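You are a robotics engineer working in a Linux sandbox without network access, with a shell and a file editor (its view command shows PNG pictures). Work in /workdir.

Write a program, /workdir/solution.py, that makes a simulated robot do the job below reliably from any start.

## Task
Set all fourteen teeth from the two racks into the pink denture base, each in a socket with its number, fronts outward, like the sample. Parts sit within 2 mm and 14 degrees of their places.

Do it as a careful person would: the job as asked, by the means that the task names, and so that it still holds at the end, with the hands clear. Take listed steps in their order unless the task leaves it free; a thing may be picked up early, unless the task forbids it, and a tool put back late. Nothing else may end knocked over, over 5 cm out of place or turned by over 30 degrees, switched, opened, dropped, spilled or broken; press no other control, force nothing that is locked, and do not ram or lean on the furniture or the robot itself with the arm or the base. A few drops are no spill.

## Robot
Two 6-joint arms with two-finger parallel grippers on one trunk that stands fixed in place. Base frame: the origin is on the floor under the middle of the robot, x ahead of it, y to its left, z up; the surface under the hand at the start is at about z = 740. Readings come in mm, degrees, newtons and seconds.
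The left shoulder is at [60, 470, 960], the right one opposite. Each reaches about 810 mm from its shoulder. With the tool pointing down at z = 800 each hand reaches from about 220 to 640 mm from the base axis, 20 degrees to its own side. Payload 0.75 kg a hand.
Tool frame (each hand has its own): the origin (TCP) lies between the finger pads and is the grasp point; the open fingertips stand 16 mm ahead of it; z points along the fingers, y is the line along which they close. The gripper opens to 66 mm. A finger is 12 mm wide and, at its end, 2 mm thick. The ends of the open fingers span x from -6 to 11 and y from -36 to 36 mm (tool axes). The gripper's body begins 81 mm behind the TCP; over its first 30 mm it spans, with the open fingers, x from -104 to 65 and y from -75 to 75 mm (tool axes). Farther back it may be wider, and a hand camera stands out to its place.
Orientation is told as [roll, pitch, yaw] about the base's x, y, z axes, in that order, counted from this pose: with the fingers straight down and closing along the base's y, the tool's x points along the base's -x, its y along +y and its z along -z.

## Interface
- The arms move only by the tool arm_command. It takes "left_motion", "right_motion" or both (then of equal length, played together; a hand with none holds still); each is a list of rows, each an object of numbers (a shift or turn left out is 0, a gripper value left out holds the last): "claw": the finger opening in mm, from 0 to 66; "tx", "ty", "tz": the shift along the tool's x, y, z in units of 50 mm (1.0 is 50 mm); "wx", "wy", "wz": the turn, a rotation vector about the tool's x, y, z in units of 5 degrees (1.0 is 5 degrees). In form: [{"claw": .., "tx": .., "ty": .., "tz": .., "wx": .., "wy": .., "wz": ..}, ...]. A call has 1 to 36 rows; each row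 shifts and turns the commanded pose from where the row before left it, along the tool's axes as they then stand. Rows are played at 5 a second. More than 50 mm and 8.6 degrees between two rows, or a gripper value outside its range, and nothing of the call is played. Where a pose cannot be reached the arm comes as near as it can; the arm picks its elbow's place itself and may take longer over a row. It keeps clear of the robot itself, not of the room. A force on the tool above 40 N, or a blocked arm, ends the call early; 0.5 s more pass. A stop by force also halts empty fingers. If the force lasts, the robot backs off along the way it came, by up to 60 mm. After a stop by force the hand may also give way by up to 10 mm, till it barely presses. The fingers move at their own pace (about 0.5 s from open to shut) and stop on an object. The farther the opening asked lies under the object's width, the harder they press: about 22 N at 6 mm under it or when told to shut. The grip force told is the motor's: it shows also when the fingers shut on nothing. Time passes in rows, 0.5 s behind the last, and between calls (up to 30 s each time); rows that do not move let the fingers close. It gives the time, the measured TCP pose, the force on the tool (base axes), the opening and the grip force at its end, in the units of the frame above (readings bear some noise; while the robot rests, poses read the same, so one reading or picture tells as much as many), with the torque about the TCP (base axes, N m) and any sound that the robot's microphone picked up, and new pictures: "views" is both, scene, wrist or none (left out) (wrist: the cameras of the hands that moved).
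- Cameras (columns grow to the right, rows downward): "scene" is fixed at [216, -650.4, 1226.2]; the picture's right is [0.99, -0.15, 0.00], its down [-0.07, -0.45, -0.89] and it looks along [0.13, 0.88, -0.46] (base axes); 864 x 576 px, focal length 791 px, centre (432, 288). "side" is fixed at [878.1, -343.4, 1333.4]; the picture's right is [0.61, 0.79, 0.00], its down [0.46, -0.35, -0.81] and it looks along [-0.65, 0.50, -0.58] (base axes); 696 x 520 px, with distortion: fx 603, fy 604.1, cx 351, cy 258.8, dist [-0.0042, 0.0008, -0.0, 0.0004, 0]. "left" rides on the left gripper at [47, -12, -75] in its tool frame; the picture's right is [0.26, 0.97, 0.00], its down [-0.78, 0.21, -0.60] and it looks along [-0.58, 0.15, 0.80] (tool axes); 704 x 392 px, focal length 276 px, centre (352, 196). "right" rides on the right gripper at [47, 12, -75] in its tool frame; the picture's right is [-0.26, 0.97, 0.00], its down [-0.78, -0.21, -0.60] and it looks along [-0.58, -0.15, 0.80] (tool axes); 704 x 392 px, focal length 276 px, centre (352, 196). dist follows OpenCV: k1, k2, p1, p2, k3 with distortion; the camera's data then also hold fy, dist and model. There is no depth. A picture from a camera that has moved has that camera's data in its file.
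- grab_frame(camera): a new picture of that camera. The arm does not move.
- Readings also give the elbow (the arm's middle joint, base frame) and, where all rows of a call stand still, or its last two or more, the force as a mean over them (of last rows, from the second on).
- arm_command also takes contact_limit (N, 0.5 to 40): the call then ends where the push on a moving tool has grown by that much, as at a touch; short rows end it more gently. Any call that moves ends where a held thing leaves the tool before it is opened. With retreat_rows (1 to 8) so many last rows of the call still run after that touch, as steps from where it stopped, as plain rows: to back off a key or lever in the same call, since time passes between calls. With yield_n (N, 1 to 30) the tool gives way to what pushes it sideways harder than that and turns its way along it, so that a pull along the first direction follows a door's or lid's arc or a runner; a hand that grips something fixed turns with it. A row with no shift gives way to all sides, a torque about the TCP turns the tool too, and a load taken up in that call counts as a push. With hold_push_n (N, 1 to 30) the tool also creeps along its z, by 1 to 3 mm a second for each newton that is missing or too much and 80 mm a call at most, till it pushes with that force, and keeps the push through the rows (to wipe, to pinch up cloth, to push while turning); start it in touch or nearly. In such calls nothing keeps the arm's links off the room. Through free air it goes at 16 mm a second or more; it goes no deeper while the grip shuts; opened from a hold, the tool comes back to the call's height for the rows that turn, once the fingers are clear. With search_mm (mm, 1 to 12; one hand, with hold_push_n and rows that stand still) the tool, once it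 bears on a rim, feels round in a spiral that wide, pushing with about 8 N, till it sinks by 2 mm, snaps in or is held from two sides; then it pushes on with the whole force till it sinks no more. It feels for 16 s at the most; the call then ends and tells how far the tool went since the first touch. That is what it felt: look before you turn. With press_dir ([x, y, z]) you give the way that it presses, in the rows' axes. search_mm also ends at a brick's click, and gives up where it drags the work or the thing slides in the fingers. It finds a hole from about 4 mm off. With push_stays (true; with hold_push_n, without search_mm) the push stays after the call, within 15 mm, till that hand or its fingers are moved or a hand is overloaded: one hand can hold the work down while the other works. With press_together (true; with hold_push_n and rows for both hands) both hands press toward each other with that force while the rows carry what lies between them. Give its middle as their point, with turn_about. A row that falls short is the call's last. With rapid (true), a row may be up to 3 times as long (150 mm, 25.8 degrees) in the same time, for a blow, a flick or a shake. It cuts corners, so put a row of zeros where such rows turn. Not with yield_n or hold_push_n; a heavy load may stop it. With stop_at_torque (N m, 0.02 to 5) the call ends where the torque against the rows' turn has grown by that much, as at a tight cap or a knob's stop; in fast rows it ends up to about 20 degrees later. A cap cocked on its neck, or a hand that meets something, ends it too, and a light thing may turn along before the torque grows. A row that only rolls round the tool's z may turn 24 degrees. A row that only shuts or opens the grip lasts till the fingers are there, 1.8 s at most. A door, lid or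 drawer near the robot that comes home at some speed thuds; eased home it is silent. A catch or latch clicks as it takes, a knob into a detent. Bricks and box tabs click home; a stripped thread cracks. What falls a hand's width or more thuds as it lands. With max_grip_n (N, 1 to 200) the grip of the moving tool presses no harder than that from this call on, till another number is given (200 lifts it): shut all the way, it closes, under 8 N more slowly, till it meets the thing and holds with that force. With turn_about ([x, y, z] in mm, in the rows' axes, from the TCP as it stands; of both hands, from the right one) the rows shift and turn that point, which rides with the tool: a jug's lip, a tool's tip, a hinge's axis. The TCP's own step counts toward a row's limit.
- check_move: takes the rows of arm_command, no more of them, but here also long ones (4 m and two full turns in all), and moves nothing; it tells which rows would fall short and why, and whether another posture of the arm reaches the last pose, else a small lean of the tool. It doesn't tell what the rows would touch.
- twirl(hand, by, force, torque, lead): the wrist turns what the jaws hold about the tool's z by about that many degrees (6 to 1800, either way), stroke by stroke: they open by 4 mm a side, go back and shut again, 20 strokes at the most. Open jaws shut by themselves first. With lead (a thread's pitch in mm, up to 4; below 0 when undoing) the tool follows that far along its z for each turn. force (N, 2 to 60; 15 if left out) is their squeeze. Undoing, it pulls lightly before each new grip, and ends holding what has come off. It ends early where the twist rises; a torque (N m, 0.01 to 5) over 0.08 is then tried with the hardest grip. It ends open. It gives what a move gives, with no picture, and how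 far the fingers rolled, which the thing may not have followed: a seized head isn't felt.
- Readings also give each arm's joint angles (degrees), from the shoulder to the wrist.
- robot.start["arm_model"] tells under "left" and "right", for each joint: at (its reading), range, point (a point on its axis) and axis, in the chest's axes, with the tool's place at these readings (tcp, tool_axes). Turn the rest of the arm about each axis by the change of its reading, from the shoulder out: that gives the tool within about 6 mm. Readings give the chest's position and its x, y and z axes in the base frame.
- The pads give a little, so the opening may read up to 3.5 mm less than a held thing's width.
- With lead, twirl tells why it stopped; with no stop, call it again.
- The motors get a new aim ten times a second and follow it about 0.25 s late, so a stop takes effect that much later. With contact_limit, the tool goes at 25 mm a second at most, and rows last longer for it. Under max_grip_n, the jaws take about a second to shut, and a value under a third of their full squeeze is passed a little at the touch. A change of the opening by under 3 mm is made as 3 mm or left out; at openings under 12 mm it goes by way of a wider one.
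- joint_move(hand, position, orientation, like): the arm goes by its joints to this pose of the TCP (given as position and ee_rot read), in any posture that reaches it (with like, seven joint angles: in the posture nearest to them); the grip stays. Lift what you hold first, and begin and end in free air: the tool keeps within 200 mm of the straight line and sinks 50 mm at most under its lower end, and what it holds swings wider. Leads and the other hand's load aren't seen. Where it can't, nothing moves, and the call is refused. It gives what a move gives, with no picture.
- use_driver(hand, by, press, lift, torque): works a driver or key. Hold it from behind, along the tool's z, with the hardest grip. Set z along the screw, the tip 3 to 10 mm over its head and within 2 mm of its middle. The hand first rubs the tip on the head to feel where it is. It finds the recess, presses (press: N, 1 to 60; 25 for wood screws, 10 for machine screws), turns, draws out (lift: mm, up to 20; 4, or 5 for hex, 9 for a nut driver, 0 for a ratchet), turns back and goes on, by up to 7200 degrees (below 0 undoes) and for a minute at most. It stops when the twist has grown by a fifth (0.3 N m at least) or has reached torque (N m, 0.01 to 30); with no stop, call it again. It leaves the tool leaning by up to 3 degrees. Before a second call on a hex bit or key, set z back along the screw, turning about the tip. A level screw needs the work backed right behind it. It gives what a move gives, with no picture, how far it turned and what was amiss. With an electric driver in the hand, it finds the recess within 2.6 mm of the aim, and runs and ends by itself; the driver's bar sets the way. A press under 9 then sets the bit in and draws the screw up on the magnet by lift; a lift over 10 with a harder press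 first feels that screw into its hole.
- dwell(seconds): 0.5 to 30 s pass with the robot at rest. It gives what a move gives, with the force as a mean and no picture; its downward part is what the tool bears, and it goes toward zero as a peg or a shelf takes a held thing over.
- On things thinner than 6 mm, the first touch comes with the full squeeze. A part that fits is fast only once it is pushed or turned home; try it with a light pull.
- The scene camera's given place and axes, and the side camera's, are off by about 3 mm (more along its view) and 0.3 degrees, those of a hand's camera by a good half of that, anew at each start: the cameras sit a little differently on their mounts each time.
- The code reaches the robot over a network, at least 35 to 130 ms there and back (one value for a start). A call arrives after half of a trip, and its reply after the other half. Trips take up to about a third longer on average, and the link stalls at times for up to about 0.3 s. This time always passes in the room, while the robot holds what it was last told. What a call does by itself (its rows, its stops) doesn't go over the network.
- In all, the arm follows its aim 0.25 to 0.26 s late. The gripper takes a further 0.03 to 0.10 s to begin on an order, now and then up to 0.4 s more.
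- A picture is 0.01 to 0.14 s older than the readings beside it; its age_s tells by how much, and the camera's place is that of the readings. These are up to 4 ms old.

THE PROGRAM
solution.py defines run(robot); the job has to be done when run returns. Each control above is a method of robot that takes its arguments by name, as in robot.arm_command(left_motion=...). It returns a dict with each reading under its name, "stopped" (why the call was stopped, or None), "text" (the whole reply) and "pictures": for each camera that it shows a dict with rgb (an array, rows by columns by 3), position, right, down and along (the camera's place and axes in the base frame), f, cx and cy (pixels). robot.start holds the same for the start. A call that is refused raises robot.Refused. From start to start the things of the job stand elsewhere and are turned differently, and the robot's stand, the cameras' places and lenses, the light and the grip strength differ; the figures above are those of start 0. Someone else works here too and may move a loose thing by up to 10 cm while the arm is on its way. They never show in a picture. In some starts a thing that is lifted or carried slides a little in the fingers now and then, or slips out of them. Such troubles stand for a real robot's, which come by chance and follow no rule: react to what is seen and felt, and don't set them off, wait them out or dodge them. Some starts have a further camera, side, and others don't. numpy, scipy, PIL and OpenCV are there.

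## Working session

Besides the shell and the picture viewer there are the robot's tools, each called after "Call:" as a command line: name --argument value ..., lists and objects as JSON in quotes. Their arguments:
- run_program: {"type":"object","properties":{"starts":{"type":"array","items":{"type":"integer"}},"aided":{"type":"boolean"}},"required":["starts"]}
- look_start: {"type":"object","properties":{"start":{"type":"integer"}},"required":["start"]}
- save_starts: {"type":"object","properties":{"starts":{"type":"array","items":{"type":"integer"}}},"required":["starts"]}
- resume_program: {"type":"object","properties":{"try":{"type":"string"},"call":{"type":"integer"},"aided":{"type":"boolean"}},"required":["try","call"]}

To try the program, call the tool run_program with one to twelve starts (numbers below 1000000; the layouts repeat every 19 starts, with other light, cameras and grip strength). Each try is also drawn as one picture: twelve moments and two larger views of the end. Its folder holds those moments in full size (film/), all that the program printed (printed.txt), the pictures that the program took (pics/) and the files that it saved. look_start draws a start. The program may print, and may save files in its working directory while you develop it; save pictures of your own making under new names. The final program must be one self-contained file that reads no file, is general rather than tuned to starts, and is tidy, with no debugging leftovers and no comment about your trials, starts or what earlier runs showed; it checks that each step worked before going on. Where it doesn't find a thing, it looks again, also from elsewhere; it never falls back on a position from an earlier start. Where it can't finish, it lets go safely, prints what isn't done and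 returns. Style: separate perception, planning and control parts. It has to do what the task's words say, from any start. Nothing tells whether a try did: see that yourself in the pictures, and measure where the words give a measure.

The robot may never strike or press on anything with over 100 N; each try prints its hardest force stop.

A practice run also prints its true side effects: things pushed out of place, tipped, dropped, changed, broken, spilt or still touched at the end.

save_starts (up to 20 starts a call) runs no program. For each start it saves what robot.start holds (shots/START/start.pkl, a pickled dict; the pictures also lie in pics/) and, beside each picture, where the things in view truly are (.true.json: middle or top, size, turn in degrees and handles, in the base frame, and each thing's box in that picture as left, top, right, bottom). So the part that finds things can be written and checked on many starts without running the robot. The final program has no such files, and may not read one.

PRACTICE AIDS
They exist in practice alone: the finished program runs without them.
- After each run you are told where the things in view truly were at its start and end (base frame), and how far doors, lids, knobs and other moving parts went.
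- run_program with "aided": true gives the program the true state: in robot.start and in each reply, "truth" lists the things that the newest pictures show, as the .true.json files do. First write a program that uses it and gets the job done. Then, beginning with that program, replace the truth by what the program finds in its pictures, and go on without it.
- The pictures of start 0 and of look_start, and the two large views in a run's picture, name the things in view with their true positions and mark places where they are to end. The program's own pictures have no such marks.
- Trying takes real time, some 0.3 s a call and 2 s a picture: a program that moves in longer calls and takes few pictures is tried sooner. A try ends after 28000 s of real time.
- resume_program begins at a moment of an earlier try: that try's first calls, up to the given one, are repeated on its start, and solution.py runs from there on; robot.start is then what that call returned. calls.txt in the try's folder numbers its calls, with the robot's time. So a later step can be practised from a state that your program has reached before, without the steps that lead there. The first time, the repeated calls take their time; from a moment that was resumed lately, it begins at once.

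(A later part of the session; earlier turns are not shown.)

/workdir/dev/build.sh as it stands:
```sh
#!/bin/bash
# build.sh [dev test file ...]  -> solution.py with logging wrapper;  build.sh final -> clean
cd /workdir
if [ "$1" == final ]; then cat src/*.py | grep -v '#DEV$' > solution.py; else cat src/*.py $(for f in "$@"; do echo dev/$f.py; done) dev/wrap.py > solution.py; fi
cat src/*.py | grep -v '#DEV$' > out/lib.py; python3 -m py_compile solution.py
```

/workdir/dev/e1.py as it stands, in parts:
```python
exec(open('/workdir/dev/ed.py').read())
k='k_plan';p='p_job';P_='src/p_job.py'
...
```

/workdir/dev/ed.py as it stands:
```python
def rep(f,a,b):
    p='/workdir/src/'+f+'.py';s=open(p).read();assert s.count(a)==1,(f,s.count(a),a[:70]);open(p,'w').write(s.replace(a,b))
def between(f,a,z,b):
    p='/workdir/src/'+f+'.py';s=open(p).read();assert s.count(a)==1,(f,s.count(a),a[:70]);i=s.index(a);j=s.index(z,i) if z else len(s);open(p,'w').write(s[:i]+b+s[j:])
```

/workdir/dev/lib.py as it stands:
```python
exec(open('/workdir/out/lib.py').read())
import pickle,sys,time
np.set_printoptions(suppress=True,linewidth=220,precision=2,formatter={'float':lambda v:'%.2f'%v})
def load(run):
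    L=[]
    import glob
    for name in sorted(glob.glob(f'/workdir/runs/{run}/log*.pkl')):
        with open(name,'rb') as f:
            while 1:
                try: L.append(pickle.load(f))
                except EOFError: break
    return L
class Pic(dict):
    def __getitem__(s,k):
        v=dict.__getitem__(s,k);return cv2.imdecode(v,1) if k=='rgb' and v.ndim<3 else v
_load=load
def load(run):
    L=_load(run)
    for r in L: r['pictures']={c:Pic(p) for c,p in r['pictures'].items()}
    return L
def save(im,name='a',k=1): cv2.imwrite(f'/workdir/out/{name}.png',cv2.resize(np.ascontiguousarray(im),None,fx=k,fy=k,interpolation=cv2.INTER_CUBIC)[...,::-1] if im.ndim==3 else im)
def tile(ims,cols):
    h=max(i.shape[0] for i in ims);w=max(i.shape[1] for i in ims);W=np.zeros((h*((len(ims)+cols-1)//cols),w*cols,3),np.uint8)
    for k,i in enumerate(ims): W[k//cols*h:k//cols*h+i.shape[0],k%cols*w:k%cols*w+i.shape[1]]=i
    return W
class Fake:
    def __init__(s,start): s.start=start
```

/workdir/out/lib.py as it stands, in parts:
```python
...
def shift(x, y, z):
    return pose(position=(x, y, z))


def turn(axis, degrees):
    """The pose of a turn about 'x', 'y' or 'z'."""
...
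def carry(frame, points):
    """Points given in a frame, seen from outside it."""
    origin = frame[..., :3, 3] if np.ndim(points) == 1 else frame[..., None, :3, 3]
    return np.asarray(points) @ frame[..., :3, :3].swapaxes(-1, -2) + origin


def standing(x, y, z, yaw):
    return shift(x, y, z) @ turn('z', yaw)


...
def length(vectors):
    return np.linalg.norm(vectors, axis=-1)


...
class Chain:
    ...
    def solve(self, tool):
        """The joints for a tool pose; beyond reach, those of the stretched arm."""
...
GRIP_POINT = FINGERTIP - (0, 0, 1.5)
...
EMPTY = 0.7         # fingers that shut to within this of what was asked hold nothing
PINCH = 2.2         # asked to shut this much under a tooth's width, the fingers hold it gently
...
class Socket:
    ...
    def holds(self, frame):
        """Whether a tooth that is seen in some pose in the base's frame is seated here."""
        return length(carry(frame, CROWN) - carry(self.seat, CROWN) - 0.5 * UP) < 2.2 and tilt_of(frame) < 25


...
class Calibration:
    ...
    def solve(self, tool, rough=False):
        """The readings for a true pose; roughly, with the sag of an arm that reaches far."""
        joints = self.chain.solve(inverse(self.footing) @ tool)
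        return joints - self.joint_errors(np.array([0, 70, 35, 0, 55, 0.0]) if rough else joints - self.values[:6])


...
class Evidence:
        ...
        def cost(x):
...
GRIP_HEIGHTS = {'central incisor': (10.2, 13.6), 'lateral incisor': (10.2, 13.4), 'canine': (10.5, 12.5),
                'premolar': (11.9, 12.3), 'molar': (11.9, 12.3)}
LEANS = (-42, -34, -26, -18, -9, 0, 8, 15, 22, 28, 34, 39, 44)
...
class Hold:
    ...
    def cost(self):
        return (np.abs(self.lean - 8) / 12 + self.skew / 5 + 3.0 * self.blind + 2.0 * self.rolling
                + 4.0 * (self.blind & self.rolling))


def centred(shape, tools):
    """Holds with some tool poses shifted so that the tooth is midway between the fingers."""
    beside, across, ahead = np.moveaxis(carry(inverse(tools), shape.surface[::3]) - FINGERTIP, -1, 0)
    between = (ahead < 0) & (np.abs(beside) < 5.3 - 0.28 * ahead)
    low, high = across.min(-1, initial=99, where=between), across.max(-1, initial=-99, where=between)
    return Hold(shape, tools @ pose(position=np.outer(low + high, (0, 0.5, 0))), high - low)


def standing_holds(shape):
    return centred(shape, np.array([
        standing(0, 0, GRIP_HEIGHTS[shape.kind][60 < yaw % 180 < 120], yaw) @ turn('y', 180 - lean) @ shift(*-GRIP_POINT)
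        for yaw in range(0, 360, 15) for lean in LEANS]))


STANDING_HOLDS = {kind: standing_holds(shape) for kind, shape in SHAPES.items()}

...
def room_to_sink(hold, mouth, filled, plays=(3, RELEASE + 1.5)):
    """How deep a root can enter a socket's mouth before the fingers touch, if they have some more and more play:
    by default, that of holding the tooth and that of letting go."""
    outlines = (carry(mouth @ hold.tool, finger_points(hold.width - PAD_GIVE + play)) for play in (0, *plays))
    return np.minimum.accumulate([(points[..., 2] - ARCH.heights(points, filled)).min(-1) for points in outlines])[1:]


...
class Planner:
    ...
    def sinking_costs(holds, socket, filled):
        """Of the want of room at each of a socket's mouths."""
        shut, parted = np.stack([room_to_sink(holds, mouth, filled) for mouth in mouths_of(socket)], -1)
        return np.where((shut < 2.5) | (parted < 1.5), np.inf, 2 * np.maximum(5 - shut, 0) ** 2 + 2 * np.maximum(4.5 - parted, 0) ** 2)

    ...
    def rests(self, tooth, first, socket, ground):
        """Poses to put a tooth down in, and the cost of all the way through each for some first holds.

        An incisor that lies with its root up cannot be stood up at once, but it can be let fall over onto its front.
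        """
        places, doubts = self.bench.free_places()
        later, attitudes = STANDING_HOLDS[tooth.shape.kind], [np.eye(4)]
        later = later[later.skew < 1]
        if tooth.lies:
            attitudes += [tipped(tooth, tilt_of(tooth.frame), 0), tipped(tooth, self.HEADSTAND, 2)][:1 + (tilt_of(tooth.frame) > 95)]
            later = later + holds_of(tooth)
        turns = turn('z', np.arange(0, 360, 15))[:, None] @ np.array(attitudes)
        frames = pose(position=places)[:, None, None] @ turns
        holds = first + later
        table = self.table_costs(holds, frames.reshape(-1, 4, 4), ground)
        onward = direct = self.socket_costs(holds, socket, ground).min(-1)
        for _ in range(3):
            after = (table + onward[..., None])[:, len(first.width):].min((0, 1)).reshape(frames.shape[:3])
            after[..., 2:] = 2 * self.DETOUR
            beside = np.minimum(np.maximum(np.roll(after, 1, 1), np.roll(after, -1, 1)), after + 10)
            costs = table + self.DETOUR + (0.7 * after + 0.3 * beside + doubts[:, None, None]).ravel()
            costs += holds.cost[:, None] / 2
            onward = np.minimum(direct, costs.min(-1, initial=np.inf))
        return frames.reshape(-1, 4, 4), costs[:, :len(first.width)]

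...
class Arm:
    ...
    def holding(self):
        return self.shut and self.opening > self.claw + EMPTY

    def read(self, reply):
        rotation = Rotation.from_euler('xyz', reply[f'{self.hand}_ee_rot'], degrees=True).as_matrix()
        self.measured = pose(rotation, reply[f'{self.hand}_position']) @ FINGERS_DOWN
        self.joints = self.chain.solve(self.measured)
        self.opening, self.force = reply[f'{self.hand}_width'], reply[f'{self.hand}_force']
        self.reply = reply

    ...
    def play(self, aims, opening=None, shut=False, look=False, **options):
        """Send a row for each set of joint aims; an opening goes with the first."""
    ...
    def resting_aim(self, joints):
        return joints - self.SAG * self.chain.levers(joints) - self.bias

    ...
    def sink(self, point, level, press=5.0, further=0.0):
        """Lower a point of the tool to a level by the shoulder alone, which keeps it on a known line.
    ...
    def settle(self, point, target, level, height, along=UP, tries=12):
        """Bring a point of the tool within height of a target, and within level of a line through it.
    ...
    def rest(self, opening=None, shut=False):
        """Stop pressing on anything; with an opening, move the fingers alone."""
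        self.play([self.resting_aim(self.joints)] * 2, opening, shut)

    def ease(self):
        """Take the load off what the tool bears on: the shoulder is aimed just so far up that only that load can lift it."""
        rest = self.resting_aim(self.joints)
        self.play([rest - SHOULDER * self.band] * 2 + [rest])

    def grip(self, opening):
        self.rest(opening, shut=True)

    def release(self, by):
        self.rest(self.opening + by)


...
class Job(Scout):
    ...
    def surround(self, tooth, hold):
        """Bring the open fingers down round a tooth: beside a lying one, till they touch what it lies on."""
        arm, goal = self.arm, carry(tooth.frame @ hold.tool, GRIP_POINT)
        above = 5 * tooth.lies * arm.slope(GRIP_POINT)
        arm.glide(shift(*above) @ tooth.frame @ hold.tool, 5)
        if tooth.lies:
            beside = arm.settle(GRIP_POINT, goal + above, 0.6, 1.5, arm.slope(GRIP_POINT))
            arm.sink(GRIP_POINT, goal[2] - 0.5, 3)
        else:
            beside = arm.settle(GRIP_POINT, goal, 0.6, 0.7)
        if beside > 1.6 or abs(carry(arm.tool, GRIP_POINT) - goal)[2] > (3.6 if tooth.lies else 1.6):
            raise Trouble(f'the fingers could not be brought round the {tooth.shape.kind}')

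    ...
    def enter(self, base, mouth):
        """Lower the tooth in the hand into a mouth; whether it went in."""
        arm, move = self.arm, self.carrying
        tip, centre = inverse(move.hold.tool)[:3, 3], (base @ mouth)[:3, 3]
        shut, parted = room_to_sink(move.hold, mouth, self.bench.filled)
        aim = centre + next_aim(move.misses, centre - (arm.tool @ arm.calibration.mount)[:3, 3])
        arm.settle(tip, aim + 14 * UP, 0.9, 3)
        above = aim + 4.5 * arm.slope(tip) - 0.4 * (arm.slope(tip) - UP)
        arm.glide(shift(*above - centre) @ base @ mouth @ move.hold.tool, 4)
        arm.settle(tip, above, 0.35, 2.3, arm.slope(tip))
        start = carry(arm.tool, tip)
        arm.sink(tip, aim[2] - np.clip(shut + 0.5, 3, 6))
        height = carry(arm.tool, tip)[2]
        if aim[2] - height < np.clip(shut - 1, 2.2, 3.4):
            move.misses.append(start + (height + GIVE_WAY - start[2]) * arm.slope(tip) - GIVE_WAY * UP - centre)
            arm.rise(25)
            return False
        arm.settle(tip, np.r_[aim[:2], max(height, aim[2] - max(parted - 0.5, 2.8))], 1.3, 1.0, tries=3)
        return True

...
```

```bash
cd /workdir; show(){ echo == $1; awk -v a=$2 -v b=$3 '{n=substr($1,2)+0; if ($1 ~ /^#/ && n>=a && n<=b) print}' runs/$1/out.txt | grep -E 'sink|sunk|letting|-----|TROUBLE|seats|released' | sed -E 's/ t[0-9]+ / /' | cut -c1-130; }; show 017_start23 380 421; show 017_start23 625 662; show 017_start21 425 467; show 016_start12 425 461; grep -n -B14 -m1 'search' runs/015_start12/out.txt | grep -E 'sink|sunk|letting|-----' | cut -c1-130
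```

```text
== 017_start23
#382   sink 10.8 10.8 F-1.6
#383   sink 7.5 4.8 F3.3
#384   sink 3.9 1.8 F1.1
#385   sink 2.1 -1.2 F2.5
#386   sink -0.2 -3.3 F3.2
#386 sunk [0.5 -1.0 4.8] -> [-0.3 0.3 -6.2] room 9.4 9.4 3.8 aim [0.0 0.0 0.0]
#386 letting go [-0.3 0.3 -6.2]
#391 seats 2 2 left 2 []
#391 ----- canine [417.4 88.6 748.8] for 3 left right lean 28 skew 0 rolling w 6.9
#412   sink 8.9 8.9 F-1.1
#413   sink 4.8 2.9 F3.2
#414   sink 2.6 -0.1 F3.8
#415   sink 1.1 -2.7 F3.3
#416   sink 0.4 -3.9 F2.6
#416 sunk [0.3 0.6 4.4] -> [0.3 0.4 -4.1] room 4.0 4.0 5.2 aim [0.0 0.0 0.0]
#416 letting go [0.3 0.4 -4.1]
#421 seats 2 3 left -3.0 [('2 left', '0.70'), ('3 left', '0.00')]
== 017_start23
#632   sink 9.1 9.1 F-1.5
#633   sink 3.6 3.1 F2.8
#634   sink 2.2 0.1 F3.1
#635   sink 0.6 -2.1 F4.0
#635 sunk [0.4 0.7 4.5] -> [-0.0 -0.3 -3.9] room 4.1 4.1 4.5 aim [0.0 0.0 0.0]
#635 letting go [-0.0 -0.3 -3.9]
#640 seats 2 1 left 1 []
#641 seats 3 1 left 2 []
#641 ----- canine [444.8 326.9 748.8] for 3 right left lean 44 skew 0 rolling w 6.9
#661 TROUBLE the left arm stopped: stopped in row 3 (left hand): the held thing left the tool; the commanded pose is now the measu
== 017_start21
#432   sink 8.9 8.9 F0.1
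#433   sink 3.1 2.9 F2.8
#434   sink 1.3 -0.1 F3.1
#435   sink 0.1 -1.4 F3.6
#435 sunk [0.3 0.8 2.9] -> [-0.2 -0.2 -5.9] room 9.4 9.4 7.0 aim [0.0 0.0 0.0]
#435 letting go [-0.2 -0.2 -5.9]
#442 seats 2 4 left 2 []
#442 ----- premolar [485.8 40.2 747.8] for 5 left left lean 28 skew 15  w 8.3
#457   sink 9.0 9.0 F-0.5
#458   sink 3.2 3.0 F2.7
#459   sink 1.9 -0.0 F3.7
#460   sink 1.2 -2.0 F6.1
#461   sink 1.0 -3.2 F8.4
#461 sunk [0.3 -0.6 3.2] -> [0.0 0.7 -4.7] room 5.2 5.2 7.0 aim [0.0 0.0 0.0]
#461 letting go [0.0 0.7 -4.7]
#466 seats 2 5 left 1 [('4 left', '0.00')]
#467 seats 3 5 left 1 [('4 left', '0.00')]
== 016_start12
#447   sink 12.4 12.4 F-0.3
#448   sink 5.5 6.4 F1.5
#449   sink 5.5 3.4 F4.8
#450   sink 5.0 0.4 F3.0
#451   sink 4.1 -2.6 F4.8
#452   sink 0.3 -5.6 F5.4
#452 sunk [0.5 -0.2 6.4] -> [-0.7 1.0 -5.7] room 6.0 2.9 7.0 aim [0.0 0.0 0.0]
#455 letting go [-0.9 1.4 -4.0]
#460 seats 2 6 left 2 [('5 left', '0.00'), ('7 left', '0.00')]
#461 seats 3 6 left 0.5 [('5 left', '0.00'), ('7 left', '0.00')]
61-#127 t384 letting go [0.7 0.8 -4.9]
66-#132 t391 ----- central incisor [542.5 220.9 742.4] for 1 left left lean -104 skew 15  w 7.2
68-#137 t406   sink 4.8 4.8 F-1.3
69-#138 t406   sink 3.1 0.0 F7.8
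```

```bash
cd /workdir; cat dev/g3.py | cut -c1-230; sed -n 61,70p src/a_head.py; grep -n 'rest(\|\.grip(\|release(\|ease(' src/*.py | cut -c1-140
```

```text
exec(open('/workdir/dev/lib.py').read())
LAY=pickle.load(open('out/lay.pkl','rb'))
def lying_frame(t):
    sh=SHAPES[t['name']];f=turn('z',t['yaw'])@turn('x',t['tilt']);f[:3,3]=t['centre']-f[:3,2]*8;f[2,3]+=740-carry(f,sh.surface)[:,2].min();return f
for lay in eval(sys.argv[1]):
    st=pickle.load(open(f'shots/{lay}/start.pkl','rb'));arms=[Arm(Fake(st),h) for h in('left','right')];T=LAY[lay];b=next(t for t in T if 'base' in t['name'])
    z=np.zeros(MAP_POINTS.shape[:2],bool);bench=Bench(standing(*b['centre'][:2],RIM_Z,b['yaw']),z,z)
    for t in T:
        if t['name'] in SHAPES:
            m=upright(SHAPES[t['name']],t['centre'],t['yaw'])
            if t['tilt']>5: m.expected=lying_frame(t)
            else: bench.places.append(m.frame[:3,3])
            bench.loose.append(m)
    P=Planner(arms,bench);out=[];t0=time.time();reg=0
    for step in range(30):
        if not bench.loose: break
        mv=P.next_move()
        if mv is None: out.append('STUCK %s'%[(m.shape.kind,m.middle.round()) for m in bench.loose]);break
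        mouth,rest=P.destination(mv);side=('s' if abs(mv.hold.tool[1,1])<.5 else 'f')+('~%.0f'%mv.hold.skew if mv.hold.skew>2 else '')
        if mouth is not None:
            out.append('%s%s:%s%s%+.0f/%.0f'%(mv.socket.name[0],mv.socket.name[2].upper(),mv.arm.hand[0],side,mv.hold.lean,min(room_to_sink(mv.hold,mouth,bench.filled)[0],9)));bench.filled.append(mv.socket);bench.loose.remove(mv.t
        elif rest is not None:
            out.append('[%s %s%s%+.0f%s]'%(mv.socket.name[0],mv.arm.hand[0],side,mv.hold.lean,' lay' if tilt_of(rest)>45 else ''));mv.tooth.expected=rest;reg+=1
            if tilt_of(rest)>140: out.append('TUMBLE');f=turn('z',heading(rest[:3,2]));f=f@turn('y',-tilt_of(rest)+82)@inverse(f)@pose(rest[:3,:3]);f[:3,3]=rest[:3,3];f[2,3]+=740-carry(f,mv.tooth.shape.surface)[:,2].min();mv.tooth
        else: out.append('NONE');break
    print(lay,'reg',reg,'%.0fs'%(time.time()-t0),' '.join(out),flush=True)
    if bench.loose and len(sys.argv)>2:
        for tooth,socket in P.agenda():
            holds,ground=holds_of(tooth),Ground(bench,tooth);tk=P.table_costs(holds,tooth.frame[None],ground)[...,0];on=P.socket_costs(holds,socket,ground).min(-1);tools=tooth.frame@holds.tool
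            print(tooth.shape.kind,tooth.middle,socket.name,'base gap %.0f'%gap(tooth.middle,bench.base[:3,3]),[round(gap(tooth.middle,a.chain.shoulder)) for a in arms],'take',tk.min(1),'put',on.min(1))
            S=strain(arms,tools);K=ground.clearances(tools,holds.approach)[0]
            print('   reachable',[(int(a),round(holds.lean[h]),round(K[h])) for a,h in np.argwhere(S<np.inf)])
            fr,c=P.rests(tooth,holds,socket,ground);print(c.min(-1).round(),holds.lean.round(),holds.skew.round(),holds.width,bench.free_places())
            up=tilt_of(fr)<1;T=P.table_costs(holds,fr,ground);print('stand',T[...,up].min(-1),'lay',T[...,~up].min(-1))
def inverse(frame):
    return pose(frame[..., :3, :3].swapaxes(-1, -2), -(frame[..., None, :3, 3] @ frame[..., :3, :3])[..., 0, :])


def carry(frame, points):
    """Points given in a frame, seen from outside it."""
    origin = frame[..., :3, 3] if np.ndim(points) == 1 else frame[..., None, :3, 3]
    return np.asarray(points) @ frame[..., :3, :3].swapaxes(-1, -2) + origin


src/m_arm.py:196:    def rest(self, opening=None, shut=False):
src/m_arm.py:200:    def ease(self):
src/m_arm.py:206:        self.rest(opening, shut=True)
src/m_arm.py:208:    def release(self, by):
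src/m_arm.py:209:        self.rest(self.opening + by)
src/p_job.py:22:    def use_nearest(self, place):
src/p_job.py:45:        self.use_nearest(place)
src/p_job.py:114:            self.use_nearest(clue)
src/p_job.py:153:        self.use_nearest(place)
src/p_job.py:164:        self.use_nearest(self.bench.base[:3, 3])
src/p_job.py:257:            arm.grip(width - PINCH)
src/p_job.py:260:            arm.grip(0)
src/p_job.py:297:        arm.rest(0)
src/p_job.py:328:        arm.rest()
src/p_job.py:332:        arm.release(10)
src/p_job.py:392:        arm.ease()
src/p_job.py:397:        arm.release(by)
src/p_job.py:428:            arm.rest(None if self.carrying else arm.opening + 8 if arm.shut else arm.claw)
```

```bash
cd /workdir; export OMP_NUM_THREADS=1; (python3 dev/g3.py "[0,3,7,12]" > out/g3_before.txt 2>&1 &) ; sleep 3; python3 - <<'E'
exec(open('/workdir/dev/ed.py').read())
between('m_arm','    def rest(self','    def release(self','''    def ease(self):
        """Stop pressing down on anything, without lifting the tool or stirring the other joints."""
        aim = self.chain.solve(self.aim)
        aim[1] = (self.resting_aim(self.joints) - 0.4 * self.band)[1]
        self.play([aim] * 2)

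    def set_fingers(self, opening, shut=False):
        """Move the fingers alone; shut tells that they are to grip something."""
        self.play([self.chain.solve(self.aim)] * 2, opening, shut)

''')
rep('m_arm','self.rest(self.opening + by)','self.set_fingers(self.opening + by)')
rep('m_arm','return self.shut and self.opening > self.claw + EMPTY','''pinching = self.claw > 0 and self.reply[f'{self.hand}_grasp_force'] > 4
        return self.shut and (pinching or self.opening > self.claw + EMPTY)''')
rep('p_job','arm.grip(width - PINCH)','arm.set_fingers(width - PINCH, shut=True)')
rep('p_job','arm.grip(0)','arm.set_fingers(0, shut=True)')
rep('p_job','arm.rest(0)','arm.set_fingers(0)')
rep('p_job','        arm.rest()\n','        arm.ease()\n')
rep('p_job','''            arm.rest(None if self.carrying else arm.opening + 8 if arm.shut else arm.claw)
''','''            arm.ease()
            if arm.shut and not self.carrying:
                arm.release(8)
''')
rep('p_job','''            arm.sink(GRIP_POINT, goal[2] - 0.5, 3)
''','''            arm.sink(GRIP_POINT, goal[2] - 0.5, 3)
            arm.ease()
''')
rep('p_job','''        shut, parted = room_to_sink(move.hold, mouth, self.bench.filled)
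''','''        depth = np.clip(room_to_sink(move.hold, mouth, self.bench.filled).min(), 3.5, 6)
        shut, parted = room_to_sink(move.hold, mouth, self.bench.filled)  #DEV
''')
rep('p_job','arm.sink(tip, aim[2] - np.clip(shut + 0.5, 3, 6))','arm.sink(tip, aim[2] - depth)')
rep('p_job','if aim[2] - height < np.clip(shut - 1, 2.2, 3.4):','if aim[2] - height < min(depth - 1.2, 3.4):')
rep('p_job','''        arm.settle(tip, np.r_[aim[:2], max(height, aim[2] - max(parted - 0.5, 2.8))], 1.3, 1.0, tries=3)
''','')
rep('k_plan','''def standing_holds(shape):
    return centred(shape, np.array([
        standing(0, 0, GRIP_HEIGHTS[shape.kind][60 < yaw % 180 < 120], yaw) @ turn('y', 180 - lean) @ shift(*-GRIP_POINT)
        for yaw in range(0, 360, 15) for lean in LEANS]))
''','''def standing_holds(shape):
    """Ways to take a standing tooth.  On its front and back the fingers may stand aside, to keep off a neighbour."""
    ways = [(yaw, aside) for yaw in range(0, 360, 15) for aside in (0, -2, 2) if not aside or (yaw + 15) % 180 <= 30]
    return centred(shape, np.array([
        standing(0, 0, GRIP_HEIGHTS[shape.kind][60 < yaw % 180 < 120], yaw) @ turn('y', 180 - lean)
        @ shift(*(aside, 0, 0) - GRIP_POINT) for yaw, aside in ways for lean in LEANS]))
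''')
rep('k_plan','''                + 4.0 * (self.blind & self.rolling))''','''                + 4.0 * (self.blind & self.rolling) + length(carry(self.tool, GRIP_POINT)[..., :2]) / 5)''')
rep('k_plan','''        return np.where((shut < 2.5) | (parted < 1.5), np.inf, 2 * np.maximum(5 - shut, 0) ** 2 + 2 * np.maximum(4.5 - parted, 0) ** 2)''',
'''        costs = np.maximum(7.5 - np.minimum(shut, parted), 0) + 2 * np.maximum(5 - shut, 0) ** 2 + 2 * np.maximum(4.5 - parted, 0) ** 2
        return np.where((shut < 2.5) | (parted < 1.5), np.inf, costs)''')
rep('k_plan','costs += holds.cost[:, None] / 2','costs += (holds.cost / 2 + 2 * holds.rolling)[:, None]')
E
sleep 100; cat out/g3_before.txt; dev/build.sh; python3 dev/g3.py "[0,3,7,12]"
```

```text
0 reg 0 18s 3L:ls+34/9 2R:rs+8/9 3R:lf+8/6 5L:lf+8/9 4L:lf+22/6 5R:ls+8/9 4R:rf+22/6 6R:rf+15/9 7L:lf+8/9 6L:lf+8/9 1L:ls+8/9 2L:rf+28/4 1R:lf+8/4 7R:lf+8/9
3 reg 7 39s [2 rs+15] [7 rs+106 lay] [7 ls+39] 1L:ls+44/9 [2 rs+34] 5R:lf+39/8 2L:lf+8/5 [3 rs+15] [3 rs+34] 3L:lf+22/6 5L:ls+44/8 6R:lf+28/7 4L:lf+22/6 2R:ls+8/9 1R:lf+8/4 3R:lf+8/6 [4 ls+15] 4R:lf+8/4 7L:ls+8/9 6L:lf+8/9 7R:lf+8/9
7 reg 0 17s 5L:rs+15/9 6L:lf+22/9 1L:rs+15/9 2R:rf+15/7 1R:lf+8/4 3R:lf+8/6 2L:lf+8/5 3L:lf+28/7 4L:rf+34/7 7R:lf+8/9 7L:lf+8/9 5R:ls+8/9 4R:rf+22/6 6R:lf+8/9
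12 reg 4 27s [3 rs+28] 7R:rf~15+39/8 5R:rf+34/8 4R:rf~15+34/6 6R:rf+34/6 2R:rs+28/9 [1 ls-86 lay] [1 ls-150 lay] TUMBLE [1 ls+107 lay] 3R:rf+44/5 1L:rs+40/6 1R:lf+28/4 3L:ls+22/9 2L:rf+39/4 5L:ls+22/9 4L:rf+28/6 7L:ls+22/9 6L:rf~15+34/5
0 reg 0 29s 3L:ls+34/9 2L:rf+22/6 1L:lf+8/8 2R:rs+8/9 1R:lf+8/4 3R:lf+8/8 4R:rf+15/9 5R:lf+15/9 6R:rf+15/9 7R:lf+8/9 4L:lf+8/9 5L:lf+8/9 7L:ls+8/9 6L:lf+8/9
3 reg 6 50s 1L:ls+44/9 [2 rs+15] [2 rs+34] 4L:ls+44/8 5L:lf+39/7 [7 rs+106 lay] [7 ls+39] 2L:lf+8/8 [3 rs+34] 3L:lf+8/6 1R:lf+8/8 2R:lf+8/8 4R:ls+15/9 [3 rs+34] 3R:lf+8/6 5R:lf+22/8 7L:ls+8/9 6R:lf+28/8 7R:lf+8/9 6L:lf+8/9
7 reg 0 22s 5L:rs+15/9 6L:lf+22/9 1L:rs+15/9 1R:lf+8/8 2R:rf+15/8 3R:lf+8/9 4R:rf+22/8 3L:rs+15/9 2L:lf+22/5 4L:rf+34/7 5R:lf+8/9 6R:lf+8/9 7L:lf+8/9 7R:lf+8/9
12 reg 5 40s 7R:rf~15+39/8 2L:rf+39/7 1L:lf+28/8 5R:rf+34/8 6R:rf+34/8 2R:rs+28/9 [1 ls-86 lay] [1 ls-150 lay] TUMBLE [1 ls+40] 1R:lf+28/6 3R:rf+39/8 4R:rf+44/8 4L:ls+22/9 [3 rs+8] 3L:rf+44/6 7L:ls+22/9 6L:rf~15+39/7 [5 rf~30+44] 5L:rf+34/6
```

```bash
cd /workdir; grep -n 'def ease' -B3 -A14 src/m_arm.py; grep -n 'def enter' -A38 src/p_job.py | cut -c1-170
```

```text
194-            change[used] = np.clip(angles * (np.abs(angles) * length(swings[used]) > 0.6 * level), -3, 3)
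195-            self.nudge(change)
196-
197:    def ease(self):
198-        """Stop pressing down on anything, without lifting the tool or stirring the other joints."""
199-        aim = self.chain.solve(self.aim)
200-        aim[1] = (self.resting_aim(self.joints) - 0.4 * self.band)[1]
201-        self.play([aim] * 2)
202-
203-    def set_fingers(self, opening, shut=False):
204-        """Move the fingers alone; shut tells that they are to grip something."""
205-        self.play([self.chain.solve(self.aim)] * 2, opening, shut)
206-
207-    def release(self, by):
208-        self.set_fingers(self.opening + by)
209-
210-
367:    def enter(self, base, mouth):
368-        """Lower the tooth in the hand into a mouth; whether it went in."""
369-        arm, move = self.arm, self.carrying
370-        tip, centre = inverse(move.hold.tool)[:3, 3], (base @ mouth)[:3, 3]
371-        depth = np.clip(room_to_sink(move.hold, mouth, self.bench.filled).min(), 3.5, 6)
372-        shut, parted = room_to_sink(move.hold, mouth, self.bench.filled)  #DEV
373-        aim = centre + next_aim(move.misses, centre - (arm.tool @ arm.calibration.mount)[:3, 3])
374-        arm.settle(tip, aim + 14 * UP, 0.9, 3)
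375-        above = aim + 4.5 * arm.slope(tip) - 0.4 * (arm.slope(tip) - UP)
376-        arm.glide(shift(*above - centre) @ base @ mouth @ move.hold.tool, 4)
377-        arm.settle(tip, above, 0.35, 2.3, arm.slope(tip))
378-        start = carry(arm.tool, tip)
379-        arm.sink(tip, aim[2] - depth)
380-        height = carry(arm.tool, tip)[2]
381-        note('sunk', start - centre, '->', carry(arm.tool, tip) - centre, 'room %.1f %.1f' % (shut, parted), arm.opening, 'aim', aim - centre)  #DEV
382-        if aim[2] - height < min(depth - 1.2, 3.4):
383-            move.misses.append(start + (height + GIVE_WAY - start[2]) * arm.slope(tip) - GIVE_WAY * UP - centre)
384-            arm.rise(25)
385-            return False
386-        note('letting go', carry(arm.tool, tip) - centre)  #DEV
387-        keep('deep', views=[arm.view()], base=base, held=inverse(move.hold.tool), socket=move.socket.name)  #DEV
388-        return True
389-
390-    def let_go(self, base, mouth):
391-        """Leave the tooth in the hand in its socket.  A hand that still pressed would drop as it opens."""
392-        arm, move = self.arm, self.carrying
393-        arm.ease()
394-        depth = (base @ mouth)[2, 3] - (arm.tool @ inverse(move.hold.tool))[2, 3]
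395-        by = parting(move.hold, mouth, self.bench.filled, depth)
396-        self.carrying = None
397-        self.bench.filled.append(move.socket)
398-        arm.release(by)
399-        note('released', 'depth %.1f -> %.1f' % (depth, (base @ mouth)[2, 3] - (arm.tool @ inverse(move.hold.tool))[2, 3]), 'by', by, 'w %.1f of %.1f' % (arm.opening,
400-        arm.rise(26, 7)
401-
402-    def set_in(self, mouth):
403-        """Try to set the tooth in the hand into a mouth of its socket."""
404-        move = self.carrying
405-        move.patience -= 1
```

```bash
cd /workdir; export OMP_NUM_THREADS=1; python3 - <<'E'
exec(open('/workdir/dev/ed.py').read())
rep('k_plan','''        costs = np.maximum(7.5 - np.minimum(shut, parted), 0) + 2 * np.maximum(5 - shut, 0) ** 2 + 2 * np.maximum(4.5 - parted, 0) ** 2
        return np.where((shut < 2.5) | (parted < 1.5), np.inf, costs)''',
'''        costs = 2.2 * np.maximum(7.3 - parted, 0) + 2 * np.maximum(5 - shut, 0) ** 2 + 2 * np.maximum(4.5 - parted, 0) ** 2
        return np.where((shut < 2.5) | (parted < 1.5), np.inf, costs)''')
E
dev/build.sh; (python3 dev/g3.py "[0,5,10,17]" > out/g3a.txt 2>&1 &); python3 dev/g3.py "[3,11,12,9]"; sleep 5; cat out/g3a.txt
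```

```text
3 reg 6 51s 1L:ls+44/9 [2 rs+15] [2 rs+34] 4L:ls+44/8 5L:lf+39/7 [7 rs+106 lay] [7 ls+39] 2L:lf+8/8 [3 rs+39] [3 rs+39] 3L:lf+28/5 1R:lf+8/8 2R:lf+8/8 4R:ls+15/9 3R:lf+8/6 5R:lf+22/8 7L:ls+8/9 6R:lf+28/8 7R:lf+8/9 6L:lf+8/9
11 reg 1 24s 5R:rs+34/8 7R:rs+28/9 6R:lf+39/9 7L:lf+22/9 2R:rs+22/9 1R:rf+28/8 3R:lf+22/8 4R:lf+34/7 2L:ls+15/9 [1 rs~15+44] 3L:lf~15+22/7 1L:rf+39/6 4L:rf+34/7 5L:lf+22/7 6L:lf+22/7
12 reg 5 39s 7R:rf~15+39/8 2L:rf+39/7 1L:lf+28/8 5R:rf+34/8 6R:rf+34/8 2R:rs+28/9 [1 ls-86 lay] [1 ls-150 lay] TUMBLE [1 ls+40] 1R:lf+28/6 3R:rf+39/8 4R:rf+39/7 4L:ls+22/9 [3 rs+8] 3L:rf+44/6 7L:ls+22/9 6L:rf~15+39/7 [5 rf~30+44] 5L:rf+34/6
9 reg 0 29s 7L:ls+51/4 3R:rf+39/8 7R:rf+39/8 1L:ls+39/9 1R:rf+44/6 2L:lf+22/8 3L:lf+22/8 4L:lf+22/8 5L:lf+28/7 6L:lf+39/9 5R:ls+22/9 4R:rf+34/6 6R:lf+34/8
0 reg 0 29s 3L:ls+34/9 2L:rf+22/6 1L:lf+8/8 1R:lf+8/8 2R:rf+22/8 3R:lf+8/8 4R:rf+15/9 5R:lf+15/9 6R:rf+15/9 7R:lf+8/9 4L:lf+8/9 5L:lf+8/9 7L:ls+8/9 6L:lf+8/9
5 reg 1 30s 1R:rs+22/9 2R:lf+15/7 3R:lf+15/7 4R:lf~15+39/7 3L:ls+22/9 2L:lf~15+39/5 [1 lf+22] 1L:lf+39/6 5R:lf+15/9 4L:rf+15/9 5L:rf+8/9 6L:rf+44/7 7R:ls+8/9 6R:lf+15/8 7L:rf+8/9
10 reg 0 22s 7R:rf+34/8 2R:rs+28/9 3R:rf+22/8 1R:lf+8/8 1L:lf+8/8 2L:lf+8/8 3L:lf+8/8 5R:ls+34/8 4R:lf+39/7 6R:rf+15/9 4L:rf+15/9 5L:lf+22/8 7L:ls+22/9 6L:lf+8/9
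17 reg 3 29s [3 ls+44] 5R:ls+44/8 [1 rs+28] 7L:ls+44/8 6L:lf+34/8 5L:lf+28/7 4L:lf+22/8 3L:lf+22/7 7R:ls+22/9 6R:lf+34/8 1R:ls+22/9 2L:lf+15/7 [1 rf+44] 1L:lf+39/6 3R:ls+15/9 4R:lf+44/8
```

```bash
cd /workdir; dev/build.sh; rm -rf out/src_021; cp -r src out/src_021
```

```text
(no output)
```

Call:
run_program --starts '[29,30,32,35,36,37]' --aided true

```text
start 29: the program ran to its end; ended at 963 s after 519 calls; force stops 0; side effects: none; picture: runs/021_start29/film.png
truly, at the start (base frame, mm): pink denture base middle [397.0, 33.0, 772.0], turned -67.0 degrees; central incisor middle [493.0, 95.0, 749.0], turned 113.0 degrees; lateral incisor middle [515.0, 194.0, 748.0], turned 153.0 degrees; canine middle [359.0, 194.0, 749.0], turned 2.0 degrees; premolar middle [520.0, 75.0, 748.0], turned -157.0 degrees; premolar middle [553.0, 173.0, 748.0], turned 24.0 degrees; molar middle [532.0, 250.0, 748.0], turned 127.0 degrees; molar middle [565.0, 132.0, 748.0], turned -168.0 degrees; central incisor middle [525.0, 155.0, 749.0], turned -33.0 degrees; lateral incisor middle [541.0, -115.0, 748.0], turned 12.0 degrees; canine middle [383.0, -106.0, 749.0], turned 87.0 degrees; premolar middle [557.0, 19.0, 748.0], turned 36.0 degrees; premolar middle [485.0, -33.0, 748.0], turned 40.0 degrees; molar middle [559.0, -39.0, 748.0], turned 75.0 degrees; molar middle [408.0, -164.0, 748.0], turned -7.0 degrees; tooth rack middle [470.0, -150.0, 746.0], turned -90.0 degrees
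truly, at the end (base frame, mm): pink denture base middle [395.0, 34.0, 772.0], turned -69.0 degrees; central incisor middle [372.0, 30.0, 806.0], turned -80.0 degrees; lateral incisor middle [372.0, 37.0, 805.0], turned -101.0 degrees; canine middle [374.0, 44.0, 806.0], turned -120.0 degrees; premolar middle [402.0, 11.0, 805.0], turned -177.0 degrees; premolar middle [384.0, 55.0, 805.0], turned -140.0 degrees; molar middle [392.0, 60.0, 805.0], turned 32.0 degrees; molar middle [401.0, 65.0, 805.0], turned -154.0 degrees; central incisor middle [375.0, 21.0, 806.0], turned -57.0 degrees; lateral incisor middle [381.0, 16.0, 805.0], turned -36.0 degrees; canine middle [387.0, 12.0, 806.0], turned -17.0 degrees; premolar middle [395.0, 11.0, 805.0], turned -5.0 degrees; premolar middle [379.0, 50.0, 805.0], turned 48.0 degrees; molar middle [421.0, 14.0, 805.0], turned 17.0 degrees; molar middle [411.0, 12.0, 805.0], turned 11.0 degrees; sample denture middle [458.0, -325.0, 760.0], turned -90.0 degrees
truly, parts that move: dial turns from 0 (shut) to 355 (open) degrees: 0 at the start, 0 to 0 on the way, 0 at the end; kitchen scale tare button slides from 0 (shut) to 2 (open) mm: -0 at the start, -0 to -0 on the way, -0 at the end
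#515 t955 inspected | TRUE molar d[1.3 1.7 -0.1] yaw 32 tilt 0
All fourteen teeth are set.
wall 1176 cpu 131 mem 300

start 30: the program ran to its end; ended at 1506 s after 710 calls; force stops 0; side effects: none; picture: runs/021_start30/film.png
truly, at the start (base frame, mm): pink denture base middle [482.0, 16.0, 772.0], turned -99.0 degrees; central incisor middle [564.0, -10.0, 749.0], turned -174.0 degrees; lateral incisor middle [384.0, -55.0, 748.0], turned -95.0 degrees; canine middle [403.0, 184.0, 749.0], turned -177.0 degrees; premolar middle [389.0, 1.0, 748.0], turned -49.0 degrees; premolar middle [526.0, 209.0, 748.0], turned -98.0 degrees; molar middle [442.0, 118.0, 748.0], turned 64.0 degrees; molar middle [370.0, 32.0, 748.0], turned 98.0 degrees; central incisor middle [429.0, -62.0, 749.0], turned -71.0 degrees; lateral incisor middle [544.0, 237.0, 748.0], turned -3.0 degrees; canine middle [563.0, 118.0, 749.0], turned 140.0 degrees; premolar middle [519.0, -86.0, 748.0], turned 36.0 degrees; premolar middle [559.0, -68.0, 748.0], turned 168.0 degrees; molar middle [509.0, -135.0, 748.0], turned 53.0 degrees; molar middle [426.0, -118.0, 748.0], turned 138.0 degrees; tooth rack middle [470.0, -150.0, 746.0], turned -90.0 degrees
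truly, at the end (base frame, mm): pink denture base middle [482.0, 16.0, 772.0], turned -99.0 degrees; central incisor middle [459.0, 24.0, 806.0], turned -112.0 degrees; lateral incisor middle [460.0, 8.0, 805.0], turned -67.0 degrees; canine middle [464.0, 2.0, 806.0], turned -48.0 degrees; premolar middle [483.0, 40.0, 805.0], turned 8.0 degrees; premolar middle [469.0, -3.0, 805.0], turned 144.0 degrees; molar middle [492.0, 41.0, 805.0], turned -179.0 degrees; molar middle [502.0, 40.0, 805.0], turned -5.0 degrees; central incisor middle [458.0, 16.0, 806.0], turned -88.0 degrees; lateral incisor middle [463.0, 31.0, 805.0], turned -132.0 degrees; canine middle [469.0, 36.0, 806.0], turned -152.0 degrees; premolar middle [476.0, 38.0, 805.0], turned 17.0 degrees; premolar middle [475.0, -7.0, 805.0], turned 152.0 degrees; molar middle [494.0, -13.0, 805.0], turned 167.0 degrees; molar middle [484.0, -11.0, 805.0], turned 160.0 degrees; sample denture middle [458.0, -325.0, 760.0], turned -90.0 degrees
truly, parts that move: dial turns from 0 (shut) to 355 (open) degrees: 0 at the start, 0 to 0 on the way, 0 at the end; kitchen scale tare button slides from 0 (shut) to 2 (open) mm: -0 at the start, -0 to -0 on the way, -0 at the end
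#706 t1498 inspected | TRUE central d[1.7 -3.9 0.9] yaw -88 tilt 0
All fourteen teeth are set.
wall 1885 cpu 302 mem 358

start 32: the program ran to its end; ended at 1071 s after 564 calls; force stops 0; side effects: none; picture: runs/021_start32/film.png
truly, at the start (base frame, mm): pink denture base middle [439.0, 86.0, 772.0], turned -85.0 degrees; central incisor middle [447.0, -3.0, 749.0], turned 88.0 degrees; lateral incisor middle [519.0, 13.0, 748.0], turned 141.0 degrees; canine middle [367.0, 352.0, 749.0], turned 78.0 degrees; premolar middle [356.0, 226.0, 748.0], turned 103.0 degrees; premolar middle [347.0, 96.0, 748.0], turned -180.0 degrees; molar middle [303.0, 44.0, 748.0], turned -153.0 degrees; molar middle [340.0, 165.0, 748.0], turned 77.0 degrees; central incisor middle [318.0, 87.0, 749.0], turned 74.0 degrees; lateral incisor middle [341.0, -14.0, 748.0], turned -127.0 degrees; canine middle [344.0, -166.0, 749.0], turned 53.0 degrees; premolar middle [311.0, 152.0, 748.0], turned -16.0 degrees; premolar middle [360.0, -104.0, 748.0], turned -43.0 degrees; molar middle [377.0, -56.0, 748.0], turned 143.0 degrees; molar middle [496.0, -103.0, 748.0], turned 61.0 degrees; tooth rack middle [420.0, -100.0, 746.0], turned -90.0 degrees
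truly, at the end (base frame, mm): pink denture base middle [439.0, 86.0, 772.0], turned -85.0 degrees; central incisor middle [415.0, 80.0, 806.0], turned -74.0 degrees; lateral incisor middle [419.0, 73.0, 805.0], turned -55.0 degrees; canine middle [422.0, 102.0, 806.0], turned -137.0 degrees; premolar middle [431.0, 65.0, 805.0], turned -22.0 degrees; premolar middle [434.0, 110.0, 805.0], turned -156.0 degrees; molar middle [443.0, 113.0, 805.0], turned 17.0 degrees; molar middle [453.0, 115.0, 805.0], turned -171.0 degrees; central incisor middle [415.0, 89.0, 806.0], turned -101.0 degrees; lateral incisor middle [417.0, 96.0, 805.0], turned -118.0 degrees; canine middle [424.0, 68.0, 806.0], turned -36.0 degrees; premolar middle [428.0, 106.0, 805.0], turned -149.0 degrees; premolar middle [438.0, 63.0, 805.0], turned -14.0 degrees; molar middle [457.0, 61.0, 805.0], turned -180.0 degrees; molar middle [447.0, 61.0, 805.0], turned 174.0 degrees; sample denture middle [408.0, -275.0, 760.0], turned -90.0 degrees
truly, parts that move: dial turns from 0 (shut) to 355 (open) degrees: 0 at the start, 0 to 0 on the way, 0 at the end; kitchen scale tare button slides from 0 (shut) to 2 (open) mm: -0 at the start, -0 to -0 on the way, -0 at the end
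#560 t1064 inspected | TRUE premola d[-2.3 1.5 -0.1] yaw -22 tilt 0
All fourteen teeth are set.
wall 1340 cpu 163 mem 304

start 35: the program ran to its end; ended at 1123 s after 564 calls; force stops 0; side effects: none; picture: runs/021_start35/film.png
truly, at the start (base frame, mm): pink denture base middle [415.0, 62.0, 772.0], turned -87.0 degrees; central incisor middle [319.0, 172.0, 749.0], turned -163.0 degrees; lateral incisor middle [514.0, 301.0, 748.0], turned -159.0 degrees; canine middle [649.0, 114.0, 749.0], turned 161.0 degrees; premolar middle [327.0, 113.0, 748.0], turned -87.0 degrees; premolar middle [379.0, 291.0, 748.0], turned -40.0 degrees; molar middle [368.0, 137.0, 748.0], turned 80.0 degrees; molar middle [328.0, 141.0, 748.0], turned -167.0 degrees; central incisor middle [346.0, -35.0, 749.0], turned 86.0 degrees; lateral incisor middle [345.0, 263.0, 748.0], turned -22.0 degrees; canine middle [491.0, -10.0, 749.0], turned 98.0 degrees; premolar middle [570.0, -231.0, 748.0], turned -83.0 degrees; premolar middle [493.0, -70.0, 748.0], turned -111.0 degrees; molar middle [498.0, -132.0, 748.0], turned 23.0 degrees; molar middle [309.0, -70.0, 748.0], turned 53.0 degrees; tooth rack middle [420.0, -100.0, 746.0], turned -90.0 degrees
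truly, at the end (base frame, mm): pink denture base middle [414.0, 62.0, 772.0], turned -88.0 degrees; central incisor middle [390.0, 66.0, 806.0], turned -100.0 degrees; lateral incisor middle [392.0, 73.0, 805.0], turned -121.0 degrees; canine middle [397.0, 79.0, 806.0], turned -139.0 degrees; premolar middle [404.0, 83.0, 805.0], turned 30.0 degrees; premolar middle [410.0, 86.0, 805.0], turned 22.0 degrees; molar middle [419.0, 88.0, 805.0], turned -168.0 degrees; molar middle [429.0, 90.0, 805.0], turned 6.0 degrees; central incisor middle [390.0, 57.0, 806.0], turned -75.0 degrees; lateral incisor middle [393.0, 50.0, 805.0], turned -56.0 degrees; canine middle [398.0, 44.0, 806.0], turned -36.0 degrees; premolar middle [405.0, 41.0, 805.0], turned 156.0 degrees; premolar middle [412.0, 38.0, 805.0], turned -17.0 degrees; molar middle [431.0, 36.0, 805.0], turned 178.0 degrees; molar middle [421.0, 36.0, 805.0], turned 172.0 degrees; sample denture middle [408.0, -275.0, 760.0], turned -90.0 degrees
truly, parts that move: dial turns from 0 (shut) to 355 (open) degrees: 0 at the start, 0 to 0 on the way, 0 at the end; kitchen scale tare button slides from 0 (shut) to 2 (open) mm: -0 at the start, -0 to -0 on the way, -0 at the end
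#560 t1115 inspected | TRUE molar d[3.3 1.5 -0.1] yaw -168 tilt 0
All fourteen teeth are set.
wall 1397 cpu 156 mem 304

start 36: the program ran to its end; ended at 1273 s after 670 calls; force stops 0; side effects: none; picture: runs/021_start36/film.png
truly, at the start (base frame, mm): pink denture base middle [548.0, 79.0, 772.0], turned -176.0 degrees; central incisor middle [577.0, -2.0, 749.0], turned 13.0 degrees; lateral incisor middle [434.0, 274.0, 748.0], turned -162.0 degrees; canine middle [561.0, 297.0, 749.0], turned -63.0 degrees; premolar middle [451.0, 320.0, 748.0], turned -170.0 degrees; premolar middle [707.0, 201.0, 748.0], turned 82.0 degrees; molar middle [547.0, 339.0, 748.0], turned -34.0 degrees; molar middle [409.0, 226.0, 748.0], turned 50.0 degrees; central incisor middle [515.0, -197.0, 749.0], turned 154.0 degrees; lateral incisor middle [595.0, -187.0, 748.0], turned -132.0 degrees; canine middle [429.0, -105.0, 749.0], turned -1.0 degrees; premolar middle [429.0, 131.0, 748.0], turned -53.0 degrees; premolar middle [432.0, 193.0, 748.0], turned -62.0 degrees; molar middle [459.0, 9.0, 748.0], turned 156.0 degrees; molar middle [434.0, -51.0, 748.0], turned -115.0 degrees; tooth rack middle [520.0, -100.0, 746.0], turned -90.0 degrees
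truly, at the end (base frame, mm): pink denture base middle [583.0, 118.0, 772.0], turned -176.0 degrees; central incisor middle [585.0, 142.0, 806.0], turned 172.0 degrees; lateral incisor middle [570.0, 138.0, 805.0], turned -142.0 degrees; canine middle [564.0, 133.0, 806.0], turned -124.0 degrees; premolar middle [606.0, 123.0, 805.0], turned -67.0 degrees; premolar middle [559.0, 119.0, 805.0], turned 76.0 degrees; molar middle [557.0, 110.0, 805.0], turned -96.0 degrees; molar middle [609.0, 114.0, 805.0], turned 105.0 degrees; central incisor middle [577.0, 142.0, 806.0], turned -164.0 degrees; lateral incisor middle [593.0, 140.0, 805.0], turned 152.0 degrees; canine middle [599.0, 135.0, 806.0], turned 133.0 degrees; premolar middle [561.0, 126.0, 805.0], turned 68.0 degrees; premolar middle [603.0, 129.0, 805.0], turned 121.0 degrees; molar middle [557.0, 100.0, 805.0], turned 92.0 degrees; molar middle [611.0, 104.0, 805.0], turned -81.0 degrees; sample denture middle [508.0, -275.0, 760.0], turned -90.0 degrees
truly, parts that move: dial turns from 0 (shut) to 355 (open) degrees: 0 at the start, 0 to 0 on the way, 0 at the end; kitchen scale tare button slides from 0 (shut) to 2 (open) mm: -0 at the start, -0 to -0 on the way, -0 at the end
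#666 t1265 inspected | TRUE premola d[2.7 0.4 -0.1] yaw 76 tilt 0
All fourteen teeth are set.
wall 1587 cpu 208 mem 308

start 37: the program ran to its end; ended at 985 s after 521 calls; force stops 0; side effects: none; picture: runs/021_start37/film.png
truly, at the start (base frame, mm): pink denture base middle [383.0, 10.0, 772.0], turned 121.0 degrees; central incisor middle [484.0, 49.0, 749.0], turned 83.0 degrees; lateral incisor middle [491.0, 237.0, 748.0], turned 162.0 degrees; canine middle [352.0, 213.0, 749.0], turned 92.0 degrees; premolar middle [282.0, 145.0, 748.0], turned 7.0 degrees; premolar middle [443.0, 307.0, 748.0], turned -27.0 degrees; molar middle [458.0, 135.0, 748.0], turned 25.0 degrees; molar middle [359.0, 142.0, 748.0], turned 169.0 degrees; central incisor middle [333.0, -152.0, 749.0], turned 54.0 degrees; lateral incisor middle [509.0, -147.0, 748.0], turned -32.0 degrees; canine middle [505.0, -225.0, 749.0], turned -7.0 degrees; premolar middle [483.0, -128.0, 748.0], turned 38.0 degrees; premolar middle [497.0, 23.0, 748.0], turned -80.0 degrees; molar middle [360.0, -144.0, 748.0], turned 167.0 degrees; molar middle [480.0, -169.0, 748.0], turned 172.0 degrees; tooth rack middle [420.0, 190.0, 746.0], turned -90.0 degrees
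truly, at the end (base frame, mm): pink denture base middle [383.0, 10.0, 772.0], turned 121.0 degrees; central incisor middle [405.0, 18.0, 806.0], turned 109.0 degrees; lateral incisor middle [395.0, 30.0, 805.0], turned 153.0 degrees; canine middle [405.0, 3.0, 806.0], turned 69.0 degrees; premolar middle [380.0, 32.0, 805.0], turned -176.0 degrees; premolar middle [373.0, 31.0, 805.0], turned -168.0 degrees; molar middle [364.0, 29.0, 805.0], turned 20.0 degrees; molar middle [355.0, 25.0, 805.0], turned 26.0 degrees; central incisor middle [401.0, 26.0, 806.0], turned 133.0 degrees; lateral incisor middle [406.0, 10.0, 805.0], turned 88.0 degrees; canine middle [388.0, 32.0, 806.0], turned 171.0 degrees; premolar middle [397.0, -9.0, 805.0], turned 50.0 degrees; premolar middle [401.0, -4.0, 805.0], turned -123.0 degrees; molar middle [391.0, -16.0, 805.0], turned -139.0 degrees; molar middle [382.0, -22.0, 805.0], turned -145.0 degrees; sample denture middle [408.0, -325.0, 760.0], turned -90.0 degrees
truly, parts that move: dial turns from 0 (shut) to 355 (open) degrees: 0 at the start, 0 to 0 on the way, 0 at the end; curing time dial turns from 0 (shut) to 270 (open) degrees: 0 at the start, 0 to 0 on the way, 0 at the end; kitchen scale tare button slides from 0 (shut) to 2 (open) mm: -0 at the start, -0 to -0 on the way, -0 at the end
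#517 t978 inspected | TRUE molar d[-1.5 -3.6 -0.1] yaw -139 tilt 0
All fourteen teeth are set.
wall 1204 cpu 142 mem 304
```

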